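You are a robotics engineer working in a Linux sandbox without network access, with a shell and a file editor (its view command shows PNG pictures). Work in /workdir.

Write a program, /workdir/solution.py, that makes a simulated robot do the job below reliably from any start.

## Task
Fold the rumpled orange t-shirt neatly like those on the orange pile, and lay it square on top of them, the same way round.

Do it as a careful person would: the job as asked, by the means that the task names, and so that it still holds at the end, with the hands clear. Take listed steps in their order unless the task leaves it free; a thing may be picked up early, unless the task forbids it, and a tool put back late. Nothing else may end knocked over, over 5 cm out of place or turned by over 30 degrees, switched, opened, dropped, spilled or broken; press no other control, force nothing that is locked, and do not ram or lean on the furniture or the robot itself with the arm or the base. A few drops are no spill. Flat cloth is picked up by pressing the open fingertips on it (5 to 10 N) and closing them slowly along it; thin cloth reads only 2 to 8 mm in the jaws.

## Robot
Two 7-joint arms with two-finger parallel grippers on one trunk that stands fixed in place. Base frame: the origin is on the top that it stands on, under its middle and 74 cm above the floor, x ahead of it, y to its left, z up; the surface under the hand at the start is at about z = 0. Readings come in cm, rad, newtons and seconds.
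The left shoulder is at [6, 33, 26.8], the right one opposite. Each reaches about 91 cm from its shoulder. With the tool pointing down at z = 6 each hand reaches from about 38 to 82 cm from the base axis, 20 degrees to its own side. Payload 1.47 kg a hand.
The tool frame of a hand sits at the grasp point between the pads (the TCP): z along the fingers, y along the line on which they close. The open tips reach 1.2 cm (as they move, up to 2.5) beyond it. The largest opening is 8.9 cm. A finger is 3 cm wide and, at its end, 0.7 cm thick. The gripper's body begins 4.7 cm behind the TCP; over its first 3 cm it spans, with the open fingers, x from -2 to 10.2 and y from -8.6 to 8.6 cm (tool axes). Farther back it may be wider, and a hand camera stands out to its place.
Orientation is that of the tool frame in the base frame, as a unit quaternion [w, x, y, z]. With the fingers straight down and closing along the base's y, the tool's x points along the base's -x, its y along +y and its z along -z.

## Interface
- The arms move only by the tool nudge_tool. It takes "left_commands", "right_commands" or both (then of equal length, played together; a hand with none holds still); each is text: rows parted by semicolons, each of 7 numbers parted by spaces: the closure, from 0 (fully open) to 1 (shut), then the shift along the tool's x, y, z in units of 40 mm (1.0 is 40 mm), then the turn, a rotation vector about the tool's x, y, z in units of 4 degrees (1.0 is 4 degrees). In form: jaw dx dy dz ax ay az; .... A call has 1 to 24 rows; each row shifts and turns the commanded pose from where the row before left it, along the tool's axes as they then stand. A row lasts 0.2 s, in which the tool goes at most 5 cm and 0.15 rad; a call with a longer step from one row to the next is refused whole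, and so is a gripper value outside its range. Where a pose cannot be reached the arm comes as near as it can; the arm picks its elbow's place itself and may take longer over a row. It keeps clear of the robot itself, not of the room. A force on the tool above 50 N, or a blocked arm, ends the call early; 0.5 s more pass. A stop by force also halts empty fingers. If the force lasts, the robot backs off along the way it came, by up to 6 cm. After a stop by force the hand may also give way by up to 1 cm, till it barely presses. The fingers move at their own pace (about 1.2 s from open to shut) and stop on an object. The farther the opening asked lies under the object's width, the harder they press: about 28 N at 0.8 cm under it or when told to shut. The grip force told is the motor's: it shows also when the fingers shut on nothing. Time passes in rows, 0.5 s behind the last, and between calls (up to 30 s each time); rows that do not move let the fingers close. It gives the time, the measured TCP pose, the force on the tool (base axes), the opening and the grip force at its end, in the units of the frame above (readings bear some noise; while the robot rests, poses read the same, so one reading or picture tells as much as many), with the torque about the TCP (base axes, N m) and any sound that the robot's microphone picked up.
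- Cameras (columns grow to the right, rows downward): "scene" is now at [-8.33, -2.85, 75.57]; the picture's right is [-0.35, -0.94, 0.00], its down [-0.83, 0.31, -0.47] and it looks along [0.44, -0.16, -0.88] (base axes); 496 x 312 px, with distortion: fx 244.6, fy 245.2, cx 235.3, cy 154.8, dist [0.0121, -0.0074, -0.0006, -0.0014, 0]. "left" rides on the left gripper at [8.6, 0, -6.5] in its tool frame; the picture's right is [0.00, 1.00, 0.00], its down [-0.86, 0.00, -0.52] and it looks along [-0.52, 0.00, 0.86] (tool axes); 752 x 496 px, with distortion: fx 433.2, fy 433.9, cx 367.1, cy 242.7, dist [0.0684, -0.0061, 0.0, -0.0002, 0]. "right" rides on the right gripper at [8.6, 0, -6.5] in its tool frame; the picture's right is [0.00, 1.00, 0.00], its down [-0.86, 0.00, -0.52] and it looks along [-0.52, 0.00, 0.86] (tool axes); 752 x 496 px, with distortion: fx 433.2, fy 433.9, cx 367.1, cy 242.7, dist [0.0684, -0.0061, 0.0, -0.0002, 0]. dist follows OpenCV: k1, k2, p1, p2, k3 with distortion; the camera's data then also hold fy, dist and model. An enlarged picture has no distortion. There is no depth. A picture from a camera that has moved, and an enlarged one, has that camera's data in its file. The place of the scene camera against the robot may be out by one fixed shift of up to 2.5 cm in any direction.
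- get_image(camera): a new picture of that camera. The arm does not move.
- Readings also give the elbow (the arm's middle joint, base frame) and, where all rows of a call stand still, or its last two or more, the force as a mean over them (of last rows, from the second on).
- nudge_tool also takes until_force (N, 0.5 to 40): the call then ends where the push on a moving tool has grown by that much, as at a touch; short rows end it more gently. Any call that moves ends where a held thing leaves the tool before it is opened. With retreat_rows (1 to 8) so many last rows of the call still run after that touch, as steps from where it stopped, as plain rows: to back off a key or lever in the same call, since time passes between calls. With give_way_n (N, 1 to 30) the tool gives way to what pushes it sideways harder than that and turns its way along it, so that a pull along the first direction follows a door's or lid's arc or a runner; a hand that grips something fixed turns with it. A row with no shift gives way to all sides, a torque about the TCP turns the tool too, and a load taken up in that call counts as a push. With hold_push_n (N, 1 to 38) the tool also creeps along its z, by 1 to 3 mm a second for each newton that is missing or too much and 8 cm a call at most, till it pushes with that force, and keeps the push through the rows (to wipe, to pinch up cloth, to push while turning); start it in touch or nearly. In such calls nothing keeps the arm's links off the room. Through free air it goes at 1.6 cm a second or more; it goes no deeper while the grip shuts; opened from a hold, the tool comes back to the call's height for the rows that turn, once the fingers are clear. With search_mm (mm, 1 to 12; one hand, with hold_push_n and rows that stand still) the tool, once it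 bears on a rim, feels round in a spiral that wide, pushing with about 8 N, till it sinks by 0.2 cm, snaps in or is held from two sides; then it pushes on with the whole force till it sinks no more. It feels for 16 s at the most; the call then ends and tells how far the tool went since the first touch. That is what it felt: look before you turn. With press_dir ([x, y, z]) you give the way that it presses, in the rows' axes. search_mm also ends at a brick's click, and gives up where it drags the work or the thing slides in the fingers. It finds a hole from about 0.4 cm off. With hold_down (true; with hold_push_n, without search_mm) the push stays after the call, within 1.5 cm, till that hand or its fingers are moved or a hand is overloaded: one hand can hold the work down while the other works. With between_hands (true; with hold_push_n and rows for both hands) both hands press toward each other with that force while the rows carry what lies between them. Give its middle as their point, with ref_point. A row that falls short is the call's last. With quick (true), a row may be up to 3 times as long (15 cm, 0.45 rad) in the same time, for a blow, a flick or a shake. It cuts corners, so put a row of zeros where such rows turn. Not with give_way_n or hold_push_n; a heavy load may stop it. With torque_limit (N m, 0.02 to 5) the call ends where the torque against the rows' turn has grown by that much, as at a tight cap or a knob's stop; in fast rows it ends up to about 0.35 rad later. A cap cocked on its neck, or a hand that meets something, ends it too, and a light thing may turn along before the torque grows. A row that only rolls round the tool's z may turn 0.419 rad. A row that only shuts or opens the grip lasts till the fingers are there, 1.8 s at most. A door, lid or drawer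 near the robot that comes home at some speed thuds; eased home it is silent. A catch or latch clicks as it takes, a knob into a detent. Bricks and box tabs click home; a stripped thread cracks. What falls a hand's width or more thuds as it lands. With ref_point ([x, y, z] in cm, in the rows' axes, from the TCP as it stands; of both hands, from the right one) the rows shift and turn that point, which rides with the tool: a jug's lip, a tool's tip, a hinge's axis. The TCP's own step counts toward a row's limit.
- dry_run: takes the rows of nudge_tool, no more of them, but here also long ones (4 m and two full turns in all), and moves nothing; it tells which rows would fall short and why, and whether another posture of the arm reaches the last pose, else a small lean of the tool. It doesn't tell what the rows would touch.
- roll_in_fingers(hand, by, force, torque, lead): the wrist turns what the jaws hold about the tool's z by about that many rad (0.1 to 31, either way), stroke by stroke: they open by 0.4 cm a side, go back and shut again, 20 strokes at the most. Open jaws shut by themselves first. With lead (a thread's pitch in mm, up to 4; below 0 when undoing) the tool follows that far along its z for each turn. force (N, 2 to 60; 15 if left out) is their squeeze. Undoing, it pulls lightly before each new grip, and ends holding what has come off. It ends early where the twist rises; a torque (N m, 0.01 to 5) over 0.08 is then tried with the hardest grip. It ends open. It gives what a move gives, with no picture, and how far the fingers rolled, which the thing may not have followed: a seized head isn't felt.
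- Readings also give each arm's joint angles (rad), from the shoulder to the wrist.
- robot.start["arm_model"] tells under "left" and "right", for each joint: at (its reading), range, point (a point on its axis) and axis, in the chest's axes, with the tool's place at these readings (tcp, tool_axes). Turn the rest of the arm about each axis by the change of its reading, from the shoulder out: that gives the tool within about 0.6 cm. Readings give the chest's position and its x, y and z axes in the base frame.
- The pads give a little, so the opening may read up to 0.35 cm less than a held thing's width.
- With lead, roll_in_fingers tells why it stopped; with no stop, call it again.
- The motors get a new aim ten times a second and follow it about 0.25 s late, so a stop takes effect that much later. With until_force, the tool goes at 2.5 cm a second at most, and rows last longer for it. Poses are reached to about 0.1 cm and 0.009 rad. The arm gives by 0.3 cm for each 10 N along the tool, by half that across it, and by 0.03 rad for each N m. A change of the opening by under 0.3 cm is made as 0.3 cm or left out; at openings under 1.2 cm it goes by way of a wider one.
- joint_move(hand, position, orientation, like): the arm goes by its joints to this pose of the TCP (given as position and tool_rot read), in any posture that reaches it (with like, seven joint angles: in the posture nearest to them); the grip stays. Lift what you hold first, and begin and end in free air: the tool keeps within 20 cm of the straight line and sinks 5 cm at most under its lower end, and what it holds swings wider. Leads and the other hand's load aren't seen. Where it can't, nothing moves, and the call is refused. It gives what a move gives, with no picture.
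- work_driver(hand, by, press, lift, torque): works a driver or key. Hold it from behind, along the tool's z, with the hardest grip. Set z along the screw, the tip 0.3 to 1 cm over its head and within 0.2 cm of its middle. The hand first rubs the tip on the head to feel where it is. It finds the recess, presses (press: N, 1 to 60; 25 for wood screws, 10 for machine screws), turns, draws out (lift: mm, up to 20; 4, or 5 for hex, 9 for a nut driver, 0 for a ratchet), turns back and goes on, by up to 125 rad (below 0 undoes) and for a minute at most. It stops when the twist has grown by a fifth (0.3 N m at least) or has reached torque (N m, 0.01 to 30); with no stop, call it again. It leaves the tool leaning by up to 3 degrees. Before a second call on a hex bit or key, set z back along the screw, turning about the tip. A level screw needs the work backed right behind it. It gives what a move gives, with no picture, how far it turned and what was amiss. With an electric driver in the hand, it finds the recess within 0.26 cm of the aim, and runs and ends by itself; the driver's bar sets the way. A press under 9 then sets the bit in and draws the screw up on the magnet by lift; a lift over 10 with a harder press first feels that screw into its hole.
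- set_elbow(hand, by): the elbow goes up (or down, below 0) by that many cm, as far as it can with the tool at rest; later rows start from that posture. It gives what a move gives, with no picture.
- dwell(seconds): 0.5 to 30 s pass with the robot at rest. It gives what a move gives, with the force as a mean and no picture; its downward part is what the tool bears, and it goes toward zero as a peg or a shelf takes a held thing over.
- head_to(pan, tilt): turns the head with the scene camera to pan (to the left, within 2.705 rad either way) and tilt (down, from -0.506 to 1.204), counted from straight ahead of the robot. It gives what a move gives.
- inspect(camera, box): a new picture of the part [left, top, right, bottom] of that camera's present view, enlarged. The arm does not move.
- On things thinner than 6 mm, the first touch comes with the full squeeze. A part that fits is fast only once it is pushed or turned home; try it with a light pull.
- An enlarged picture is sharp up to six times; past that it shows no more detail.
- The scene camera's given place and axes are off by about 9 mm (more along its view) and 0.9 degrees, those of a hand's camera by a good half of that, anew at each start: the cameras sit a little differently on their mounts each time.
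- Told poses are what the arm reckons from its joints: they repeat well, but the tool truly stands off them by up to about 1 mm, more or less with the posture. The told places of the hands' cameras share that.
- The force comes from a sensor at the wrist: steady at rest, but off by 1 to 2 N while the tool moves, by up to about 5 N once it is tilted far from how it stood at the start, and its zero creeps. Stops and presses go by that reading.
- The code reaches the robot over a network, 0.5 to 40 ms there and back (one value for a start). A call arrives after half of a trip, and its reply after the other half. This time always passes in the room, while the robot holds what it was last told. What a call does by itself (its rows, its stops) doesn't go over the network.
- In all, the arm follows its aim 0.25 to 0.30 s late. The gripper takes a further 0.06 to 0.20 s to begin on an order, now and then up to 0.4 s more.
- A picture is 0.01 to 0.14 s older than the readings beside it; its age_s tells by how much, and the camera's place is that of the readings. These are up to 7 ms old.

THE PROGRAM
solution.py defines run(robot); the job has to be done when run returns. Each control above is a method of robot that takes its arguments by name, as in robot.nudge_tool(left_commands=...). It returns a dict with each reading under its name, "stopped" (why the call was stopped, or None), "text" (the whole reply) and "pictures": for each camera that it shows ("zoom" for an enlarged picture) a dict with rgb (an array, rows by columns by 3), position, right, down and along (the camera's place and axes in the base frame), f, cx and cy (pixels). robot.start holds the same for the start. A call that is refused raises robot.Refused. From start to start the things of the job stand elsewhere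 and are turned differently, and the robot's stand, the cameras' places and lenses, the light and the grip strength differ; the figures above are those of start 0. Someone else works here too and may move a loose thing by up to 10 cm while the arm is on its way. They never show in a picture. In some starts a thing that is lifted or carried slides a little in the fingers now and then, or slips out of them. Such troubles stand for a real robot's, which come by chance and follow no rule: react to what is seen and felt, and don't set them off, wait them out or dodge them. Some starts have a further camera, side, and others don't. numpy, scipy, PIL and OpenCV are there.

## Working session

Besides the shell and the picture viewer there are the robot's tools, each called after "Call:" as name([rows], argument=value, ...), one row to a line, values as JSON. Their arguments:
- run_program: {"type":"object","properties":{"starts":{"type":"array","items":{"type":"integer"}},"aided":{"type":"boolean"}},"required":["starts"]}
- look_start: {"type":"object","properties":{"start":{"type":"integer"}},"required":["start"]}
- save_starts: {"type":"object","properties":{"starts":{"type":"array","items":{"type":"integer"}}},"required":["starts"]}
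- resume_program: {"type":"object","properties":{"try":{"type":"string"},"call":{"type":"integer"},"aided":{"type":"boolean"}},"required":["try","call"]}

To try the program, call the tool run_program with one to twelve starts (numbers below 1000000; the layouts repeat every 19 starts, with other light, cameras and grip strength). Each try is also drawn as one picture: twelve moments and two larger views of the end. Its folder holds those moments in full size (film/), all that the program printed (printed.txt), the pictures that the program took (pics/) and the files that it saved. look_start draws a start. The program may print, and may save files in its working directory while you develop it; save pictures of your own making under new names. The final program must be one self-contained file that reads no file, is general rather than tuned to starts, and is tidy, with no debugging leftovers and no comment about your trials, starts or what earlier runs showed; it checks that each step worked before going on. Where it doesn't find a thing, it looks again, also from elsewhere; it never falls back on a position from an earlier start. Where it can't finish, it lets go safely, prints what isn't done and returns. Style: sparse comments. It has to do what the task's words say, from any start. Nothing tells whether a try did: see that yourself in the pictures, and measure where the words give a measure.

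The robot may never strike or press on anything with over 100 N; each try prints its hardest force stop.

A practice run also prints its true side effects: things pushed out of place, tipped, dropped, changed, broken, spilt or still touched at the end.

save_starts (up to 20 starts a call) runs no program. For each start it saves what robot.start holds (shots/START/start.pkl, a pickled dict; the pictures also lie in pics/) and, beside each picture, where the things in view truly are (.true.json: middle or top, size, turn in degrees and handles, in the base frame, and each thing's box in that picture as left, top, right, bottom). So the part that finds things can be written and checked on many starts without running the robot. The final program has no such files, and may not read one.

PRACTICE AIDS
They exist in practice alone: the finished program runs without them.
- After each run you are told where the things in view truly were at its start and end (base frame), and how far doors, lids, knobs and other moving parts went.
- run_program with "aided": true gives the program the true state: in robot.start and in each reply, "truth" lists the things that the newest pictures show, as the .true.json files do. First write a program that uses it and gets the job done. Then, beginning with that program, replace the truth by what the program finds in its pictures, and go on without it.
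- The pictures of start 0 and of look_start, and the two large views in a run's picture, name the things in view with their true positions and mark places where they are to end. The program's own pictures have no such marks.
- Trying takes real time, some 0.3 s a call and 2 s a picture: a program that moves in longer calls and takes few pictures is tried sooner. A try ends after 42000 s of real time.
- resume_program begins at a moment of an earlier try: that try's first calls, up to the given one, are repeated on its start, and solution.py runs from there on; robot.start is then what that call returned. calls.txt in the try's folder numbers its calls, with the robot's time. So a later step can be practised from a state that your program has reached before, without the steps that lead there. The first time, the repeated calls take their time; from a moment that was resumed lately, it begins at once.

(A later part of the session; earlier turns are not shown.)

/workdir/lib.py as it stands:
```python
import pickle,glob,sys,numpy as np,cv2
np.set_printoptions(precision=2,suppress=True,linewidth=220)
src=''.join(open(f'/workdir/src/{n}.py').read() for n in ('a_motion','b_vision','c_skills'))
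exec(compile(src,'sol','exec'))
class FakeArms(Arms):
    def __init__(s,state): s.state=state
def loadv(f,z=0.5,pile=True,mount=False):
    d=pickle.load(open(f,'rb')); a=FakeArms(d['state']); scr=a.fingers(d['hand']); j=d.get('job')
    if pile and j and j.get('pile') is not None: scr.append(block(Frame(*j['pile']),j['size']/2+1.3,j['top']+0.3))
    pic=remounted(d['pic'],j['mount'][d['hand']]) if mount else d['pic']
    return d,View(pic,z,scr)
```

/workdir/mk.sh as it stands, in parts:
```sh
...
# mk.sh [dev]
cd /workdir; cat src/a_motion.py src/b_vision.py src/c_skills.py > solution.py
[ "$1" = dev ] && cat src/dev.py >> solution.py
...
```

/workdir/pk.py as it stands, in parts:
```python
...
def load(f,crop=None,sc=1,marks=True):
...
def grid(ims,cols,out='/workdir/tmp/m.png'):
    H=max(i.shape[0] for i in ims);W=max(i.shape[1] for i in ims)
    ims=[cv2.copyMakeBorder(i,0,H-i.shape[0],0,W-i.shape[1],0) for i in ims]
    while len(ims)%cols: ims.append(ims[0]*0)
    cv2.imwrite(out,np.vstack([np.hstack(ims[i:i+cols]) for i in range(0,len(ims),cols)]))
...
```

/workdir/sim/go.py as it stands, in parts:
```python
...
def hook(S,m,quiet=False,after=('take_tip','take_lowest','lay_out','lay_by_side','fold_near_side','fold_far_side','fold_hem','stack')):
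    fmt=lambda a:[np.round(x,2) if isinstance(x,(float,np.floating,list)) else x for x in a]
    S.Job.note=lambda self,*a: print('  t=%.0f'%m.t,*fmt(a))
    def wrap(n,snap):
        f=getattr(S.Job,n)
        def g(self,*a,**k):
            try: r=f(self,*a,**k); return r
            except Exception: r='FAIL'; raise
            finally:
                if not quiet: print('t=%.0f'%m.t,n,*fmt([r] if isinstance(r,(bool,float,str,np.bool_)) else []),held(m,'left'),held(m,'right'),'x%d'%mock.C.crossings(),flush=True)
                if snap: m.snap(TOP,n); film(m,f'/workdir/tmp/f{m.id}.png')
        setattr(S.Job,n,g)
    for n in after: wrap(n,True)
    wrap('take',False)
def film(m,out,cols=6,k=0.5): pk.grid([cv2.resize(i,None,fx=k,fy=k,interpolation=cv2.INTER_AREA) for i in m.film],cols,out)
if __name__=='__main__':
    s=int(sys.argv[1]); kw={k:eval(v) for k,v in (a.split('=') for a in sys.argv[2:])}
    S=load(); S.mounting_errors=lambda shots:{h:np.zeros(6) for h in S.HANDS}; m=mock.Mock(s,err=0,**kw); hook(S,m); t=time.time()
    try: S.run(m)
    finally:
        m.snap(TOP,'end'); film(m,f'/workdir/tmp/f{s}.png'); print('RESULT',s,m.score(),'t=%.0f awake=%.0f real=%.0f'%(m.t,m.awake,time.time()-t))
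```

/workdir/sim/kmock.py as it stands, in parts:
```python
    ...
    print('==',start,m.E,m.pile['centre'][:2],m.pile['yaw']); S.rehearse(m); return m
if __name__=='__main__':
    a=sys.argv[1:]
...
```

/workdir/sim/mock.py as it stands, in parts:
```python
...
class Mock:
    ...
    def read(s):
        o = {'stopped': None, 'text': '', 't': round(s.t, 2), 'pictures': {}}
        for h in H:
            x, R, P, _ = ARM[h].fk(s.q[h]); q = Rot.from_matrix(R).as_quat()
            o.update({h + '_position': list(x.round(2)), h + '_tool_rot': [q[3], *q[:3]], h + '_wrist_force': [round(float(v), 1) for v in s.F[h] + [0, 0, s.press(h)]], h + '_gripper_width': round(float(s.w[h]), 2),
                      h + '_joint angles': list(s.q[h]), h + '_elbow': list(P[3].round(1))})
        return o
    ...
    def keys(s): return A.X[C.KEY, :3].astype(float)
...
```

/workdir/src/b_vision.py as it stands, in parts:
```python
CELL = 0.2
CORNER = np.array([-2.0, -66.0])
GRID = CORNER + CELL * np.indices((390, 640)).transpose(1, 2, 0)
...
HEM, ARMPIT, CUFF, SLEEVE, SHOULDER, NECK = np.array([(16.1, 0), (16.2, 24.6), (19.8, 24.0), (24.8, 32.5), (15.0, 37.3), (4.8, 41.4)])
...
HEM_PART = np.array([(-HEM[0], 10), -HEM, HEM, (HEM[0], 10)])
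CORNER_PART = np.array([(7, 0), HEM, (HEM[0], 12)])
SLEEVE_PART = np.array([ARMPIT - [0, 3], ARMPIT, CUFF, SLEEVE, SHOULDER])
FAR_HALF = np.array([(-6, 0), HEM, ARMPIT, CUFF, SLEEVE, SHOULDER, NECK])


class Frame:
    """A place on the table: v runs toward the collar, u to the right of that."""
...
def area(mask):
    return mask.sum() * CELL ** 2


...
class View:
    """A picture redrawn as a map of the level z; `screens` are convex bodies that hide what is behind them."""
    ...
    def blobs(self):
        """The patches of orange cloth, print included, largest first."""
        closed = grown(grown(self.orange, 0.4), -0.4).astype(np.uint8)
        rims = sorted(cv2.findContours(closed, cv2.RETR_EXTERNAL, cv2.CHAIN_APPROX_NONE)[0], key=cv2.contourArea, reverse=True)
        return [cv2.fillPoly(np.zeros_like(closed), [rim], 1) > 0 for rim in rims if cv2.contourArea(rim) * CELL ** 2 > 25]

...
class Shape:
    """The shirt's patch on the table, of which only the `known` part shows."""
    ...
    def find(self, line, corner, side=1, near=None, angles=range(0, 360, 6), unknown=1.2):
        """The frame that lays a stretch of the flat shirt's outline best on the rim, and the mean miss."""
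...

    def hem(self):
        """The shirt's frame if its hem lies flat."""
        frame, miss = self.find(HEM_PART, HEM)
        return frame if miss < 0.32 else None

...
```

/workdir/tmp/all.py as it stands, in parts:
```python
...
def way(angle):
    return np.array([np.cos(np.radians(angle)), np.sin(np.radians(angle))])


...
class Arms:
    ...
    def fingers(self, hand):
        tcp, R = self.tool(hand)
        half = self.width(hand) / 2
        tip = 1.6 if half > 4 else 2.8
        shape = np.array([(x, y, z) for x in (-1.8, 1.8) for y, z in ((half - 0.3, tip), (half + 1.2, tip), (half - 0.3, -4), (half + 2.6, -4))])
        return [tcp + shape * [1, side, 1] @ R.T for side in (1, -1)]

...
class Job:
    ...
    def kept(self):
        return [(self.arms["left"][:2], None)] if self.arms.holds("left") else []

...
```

View /workdir/tmp/f7.png

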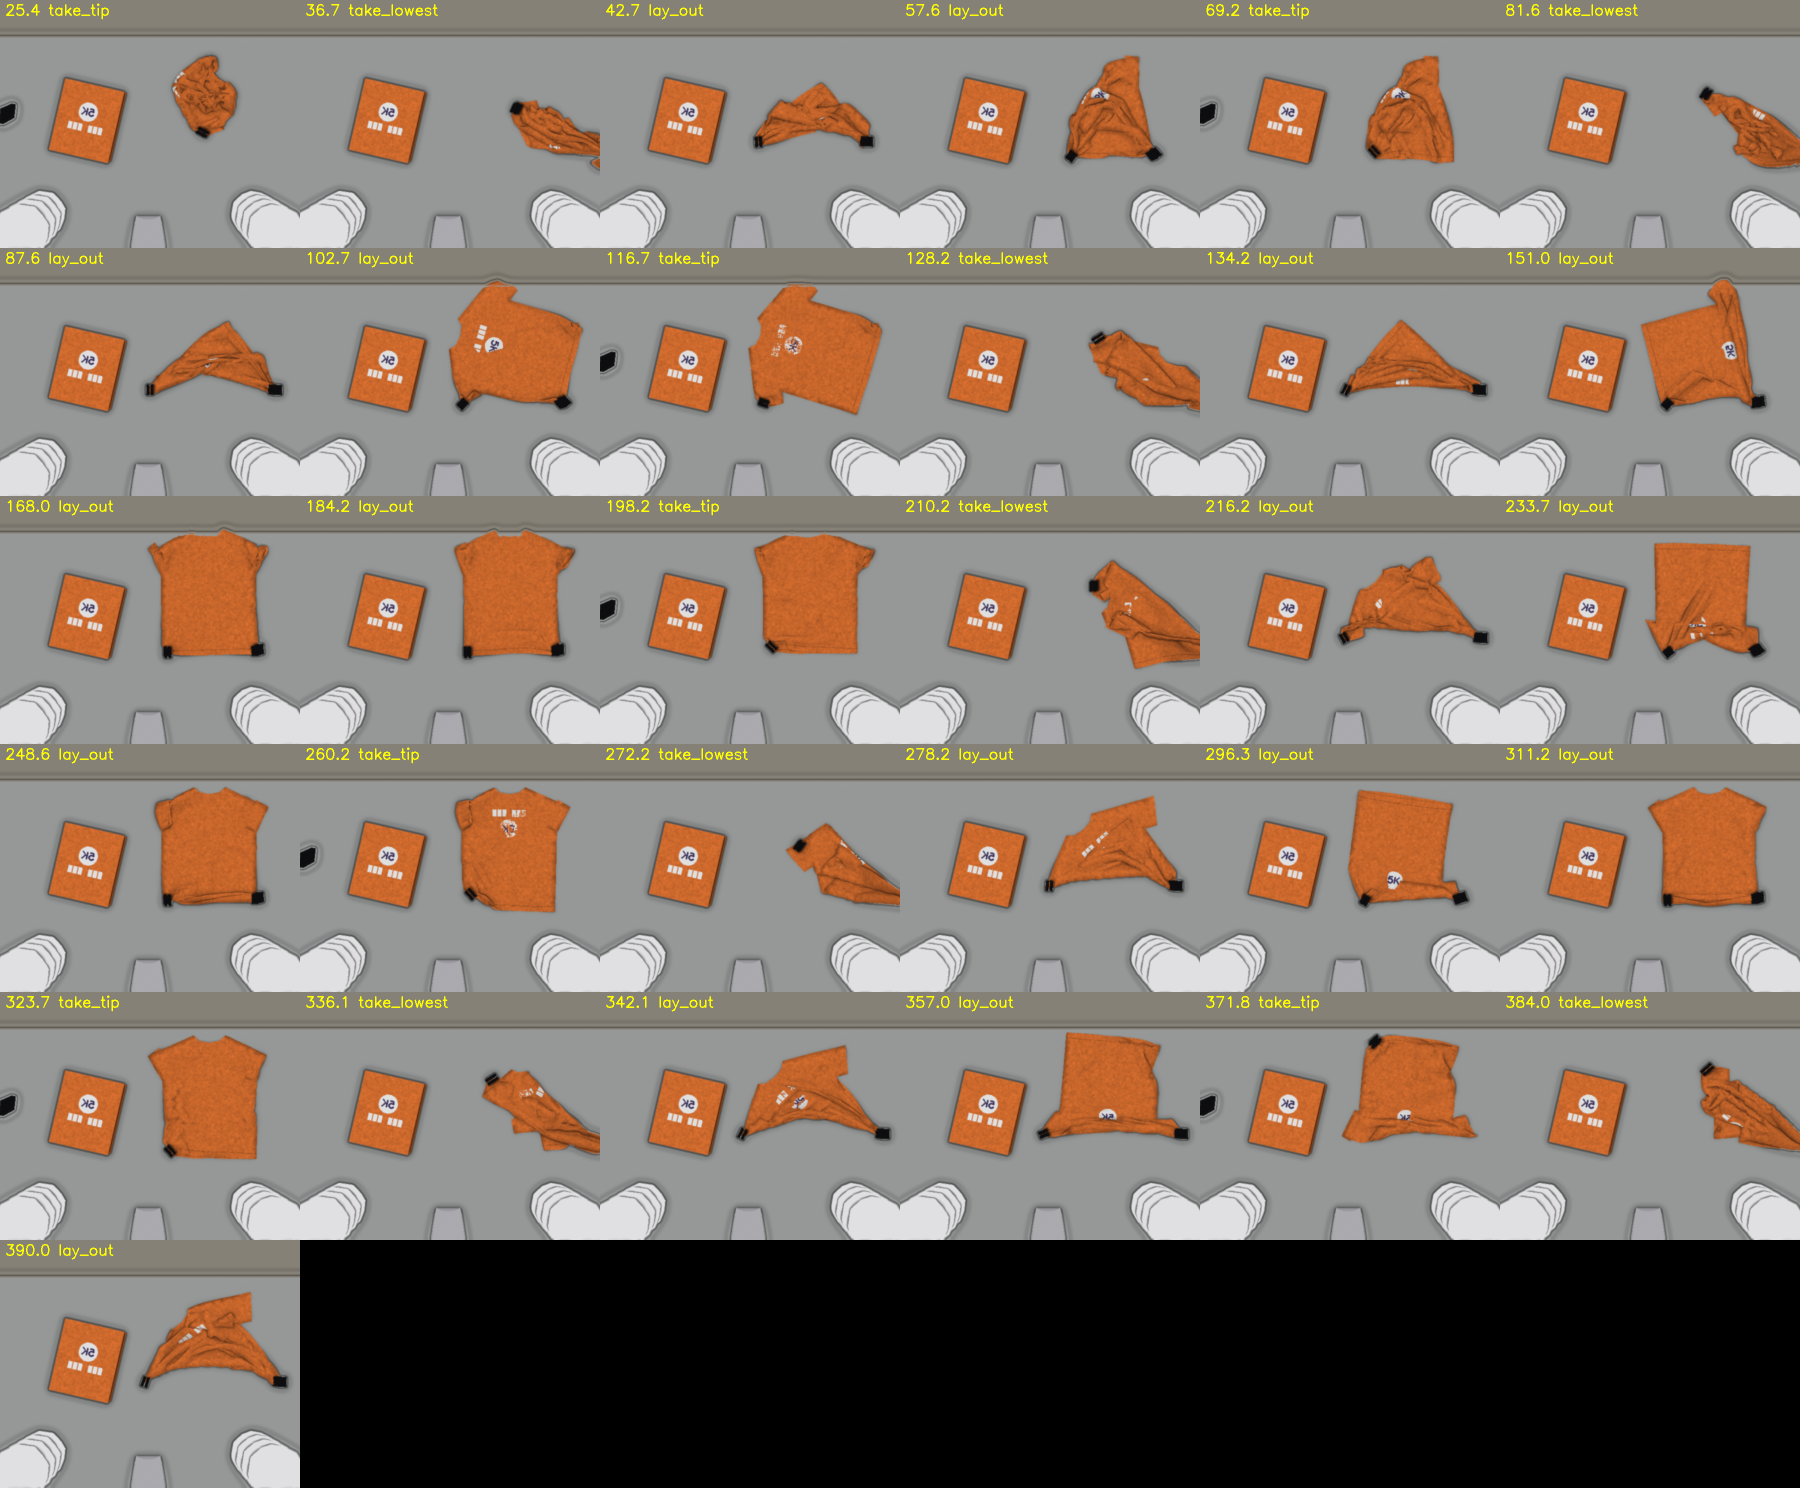

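```bash
cd /workdir/sim && python3 - <<'EOF'
s=open('go.py').read()
s=s.replace("    wrap('take',False)\n","""    wrap('take',False)
    look=S.Job.look
    def lk(self,*a):
        view,shape=look(self,*a)
        pickle.dump(dict(cloth=shape.cloth,known=shape.known,light=view.light.astype(np.float16),orange=view.orange,seen=view.seen,kept=self.kept(),z=self.arms['left'][2],edge=self.edge),open(f'/workdir/tmp/shapes/m{m.id}_{TAG}_{m.t:03.0f}.pkl','wb'))
        return view,shape
    S.Job.look=lk
""").replace("NAMES=","import os; TAG=os.environ.get('TAG','a')\nNAMES=")
open('go.py','w').write(s)
EOF
mkdir -p ../tmp/shapes; (timeout 500 python3 go.py 0 > ../tmp/g0.txt 2>&1 & timeout 500 python3 go.py 7 > ../tmp/g7.txt 2>&1; wait); ls ../tmp/shapes | wc -l; ls ../runs/00[6-9]_*/v*.pkl | sed 's/.*runs.//' | grep -v survey | tr '\n' ' ' | cut -c1-6000
```

```text
38
009_start0/v014_take_heap.pkl 009_start0/v025_take_lowest.pkl 009_start0/v041_take_lowest.pkl 009_start0/v060_take_lowest.pkl 009_start0/v078_take_apex.pkl 009_start0/v090_take_lowest.pkl 009_start0/v107_take_apex.pkl 009_start0/v125_take_hem.pkl 009_start0/v138_lay_by_side.pkl 009_start0/v146_fold_far_side.pkl 009_start0/v150_take_heap.pkl 009_start0/v161_take_lowest.pkl 009_start0/v178_take_apex.pkl 009_start11/v013_take_heap.pkl 009_start11/v024_take_lowest.pkl 009_start11/v040_take_lowest.pkl 009_start11/v059_take_lowest.pkl 009_start11/v077_take_apex.pkl 009_start11/v093_take_heap.pkl 009_start11/v097_take_heap.pkl 009_start11/v101_end.pkl 009_start11/v102_end.pkl 009_start13/v015_take_heap.pkl 009_start13/v024_take_lowest.pkl 009_start13/v040_take_lowest.pkl 009_start13/v057_take_lowest.pkl 009_start13/v075_take_apex.pkl 009_start13/v089_take_lowest.pkl 009_start13/v105_take_lowest.pkl 009_start13/v122_take_heap.pkl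 009_start13/v133_take_lowest.pkl 009_start13/v151_take_apex.pkl 009_start13/v164_lay_by_side.pkl 009_start13/v172_fold_far_side.pkl 009_start13/v181_end.pkl 009_start13/v182_end.pkl 009_start2/v014_take_heap.pkl 009_start2/v026_take_lowest.pkl 009_start2/v042_take_lowest.pkl 009_start2/v055_take_heap.pkl 009_start2/v066_take_lowest.pkl 009_start2/v083_take_apex.pkl 009_start2/v103_take_hem.pkl 009_start2/v120_take_heap.pkl 009_start2/v130_end.pkl 009_start2/v131_end.pkl 009_start7/v014_take_heap.pkl 009_start7/v025_take_lowest.pkl 009_start7/v041_take_lowest.pkl 009_start7/v058_take_lowest.pkl 009_start7/v076_take_apex.pkl 009_start7/v092_take_heap.pkl 009_start7/v102_take_lowest.pkl 009_start7/v119_take_lowest.pkl 009_start7/v135_take_lowest.pkl 009_start7/v153_take_apex.pkl 009_start7/v169_take_heap.pkl 009_start7/v173_end.pkl 009_start7/v174_end.pkl 009_start9/v014_take_heap.pkl 009_start9/v026_take_lowest.pkl 009_start9/v042_take_lowest.pkl 009_start9/v053_take_lowest.pkl 009_start9/v071_take_apex.pkl 009_start9/v084_take_lowest.pkl 009_start9/v103_take_apex.pkl 009_start9/v116_lay_by_side.pkl 009_start9/v125_fold_far_side.pkl 009_start9/v129_take_heap.pkl 009_start9/v138_take_lowest.pkl 009_start9/v154_take_lowest.pkl 009_start9/v173_take_apex.pkl 009_start9/v190_take_heap.pkl 
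```

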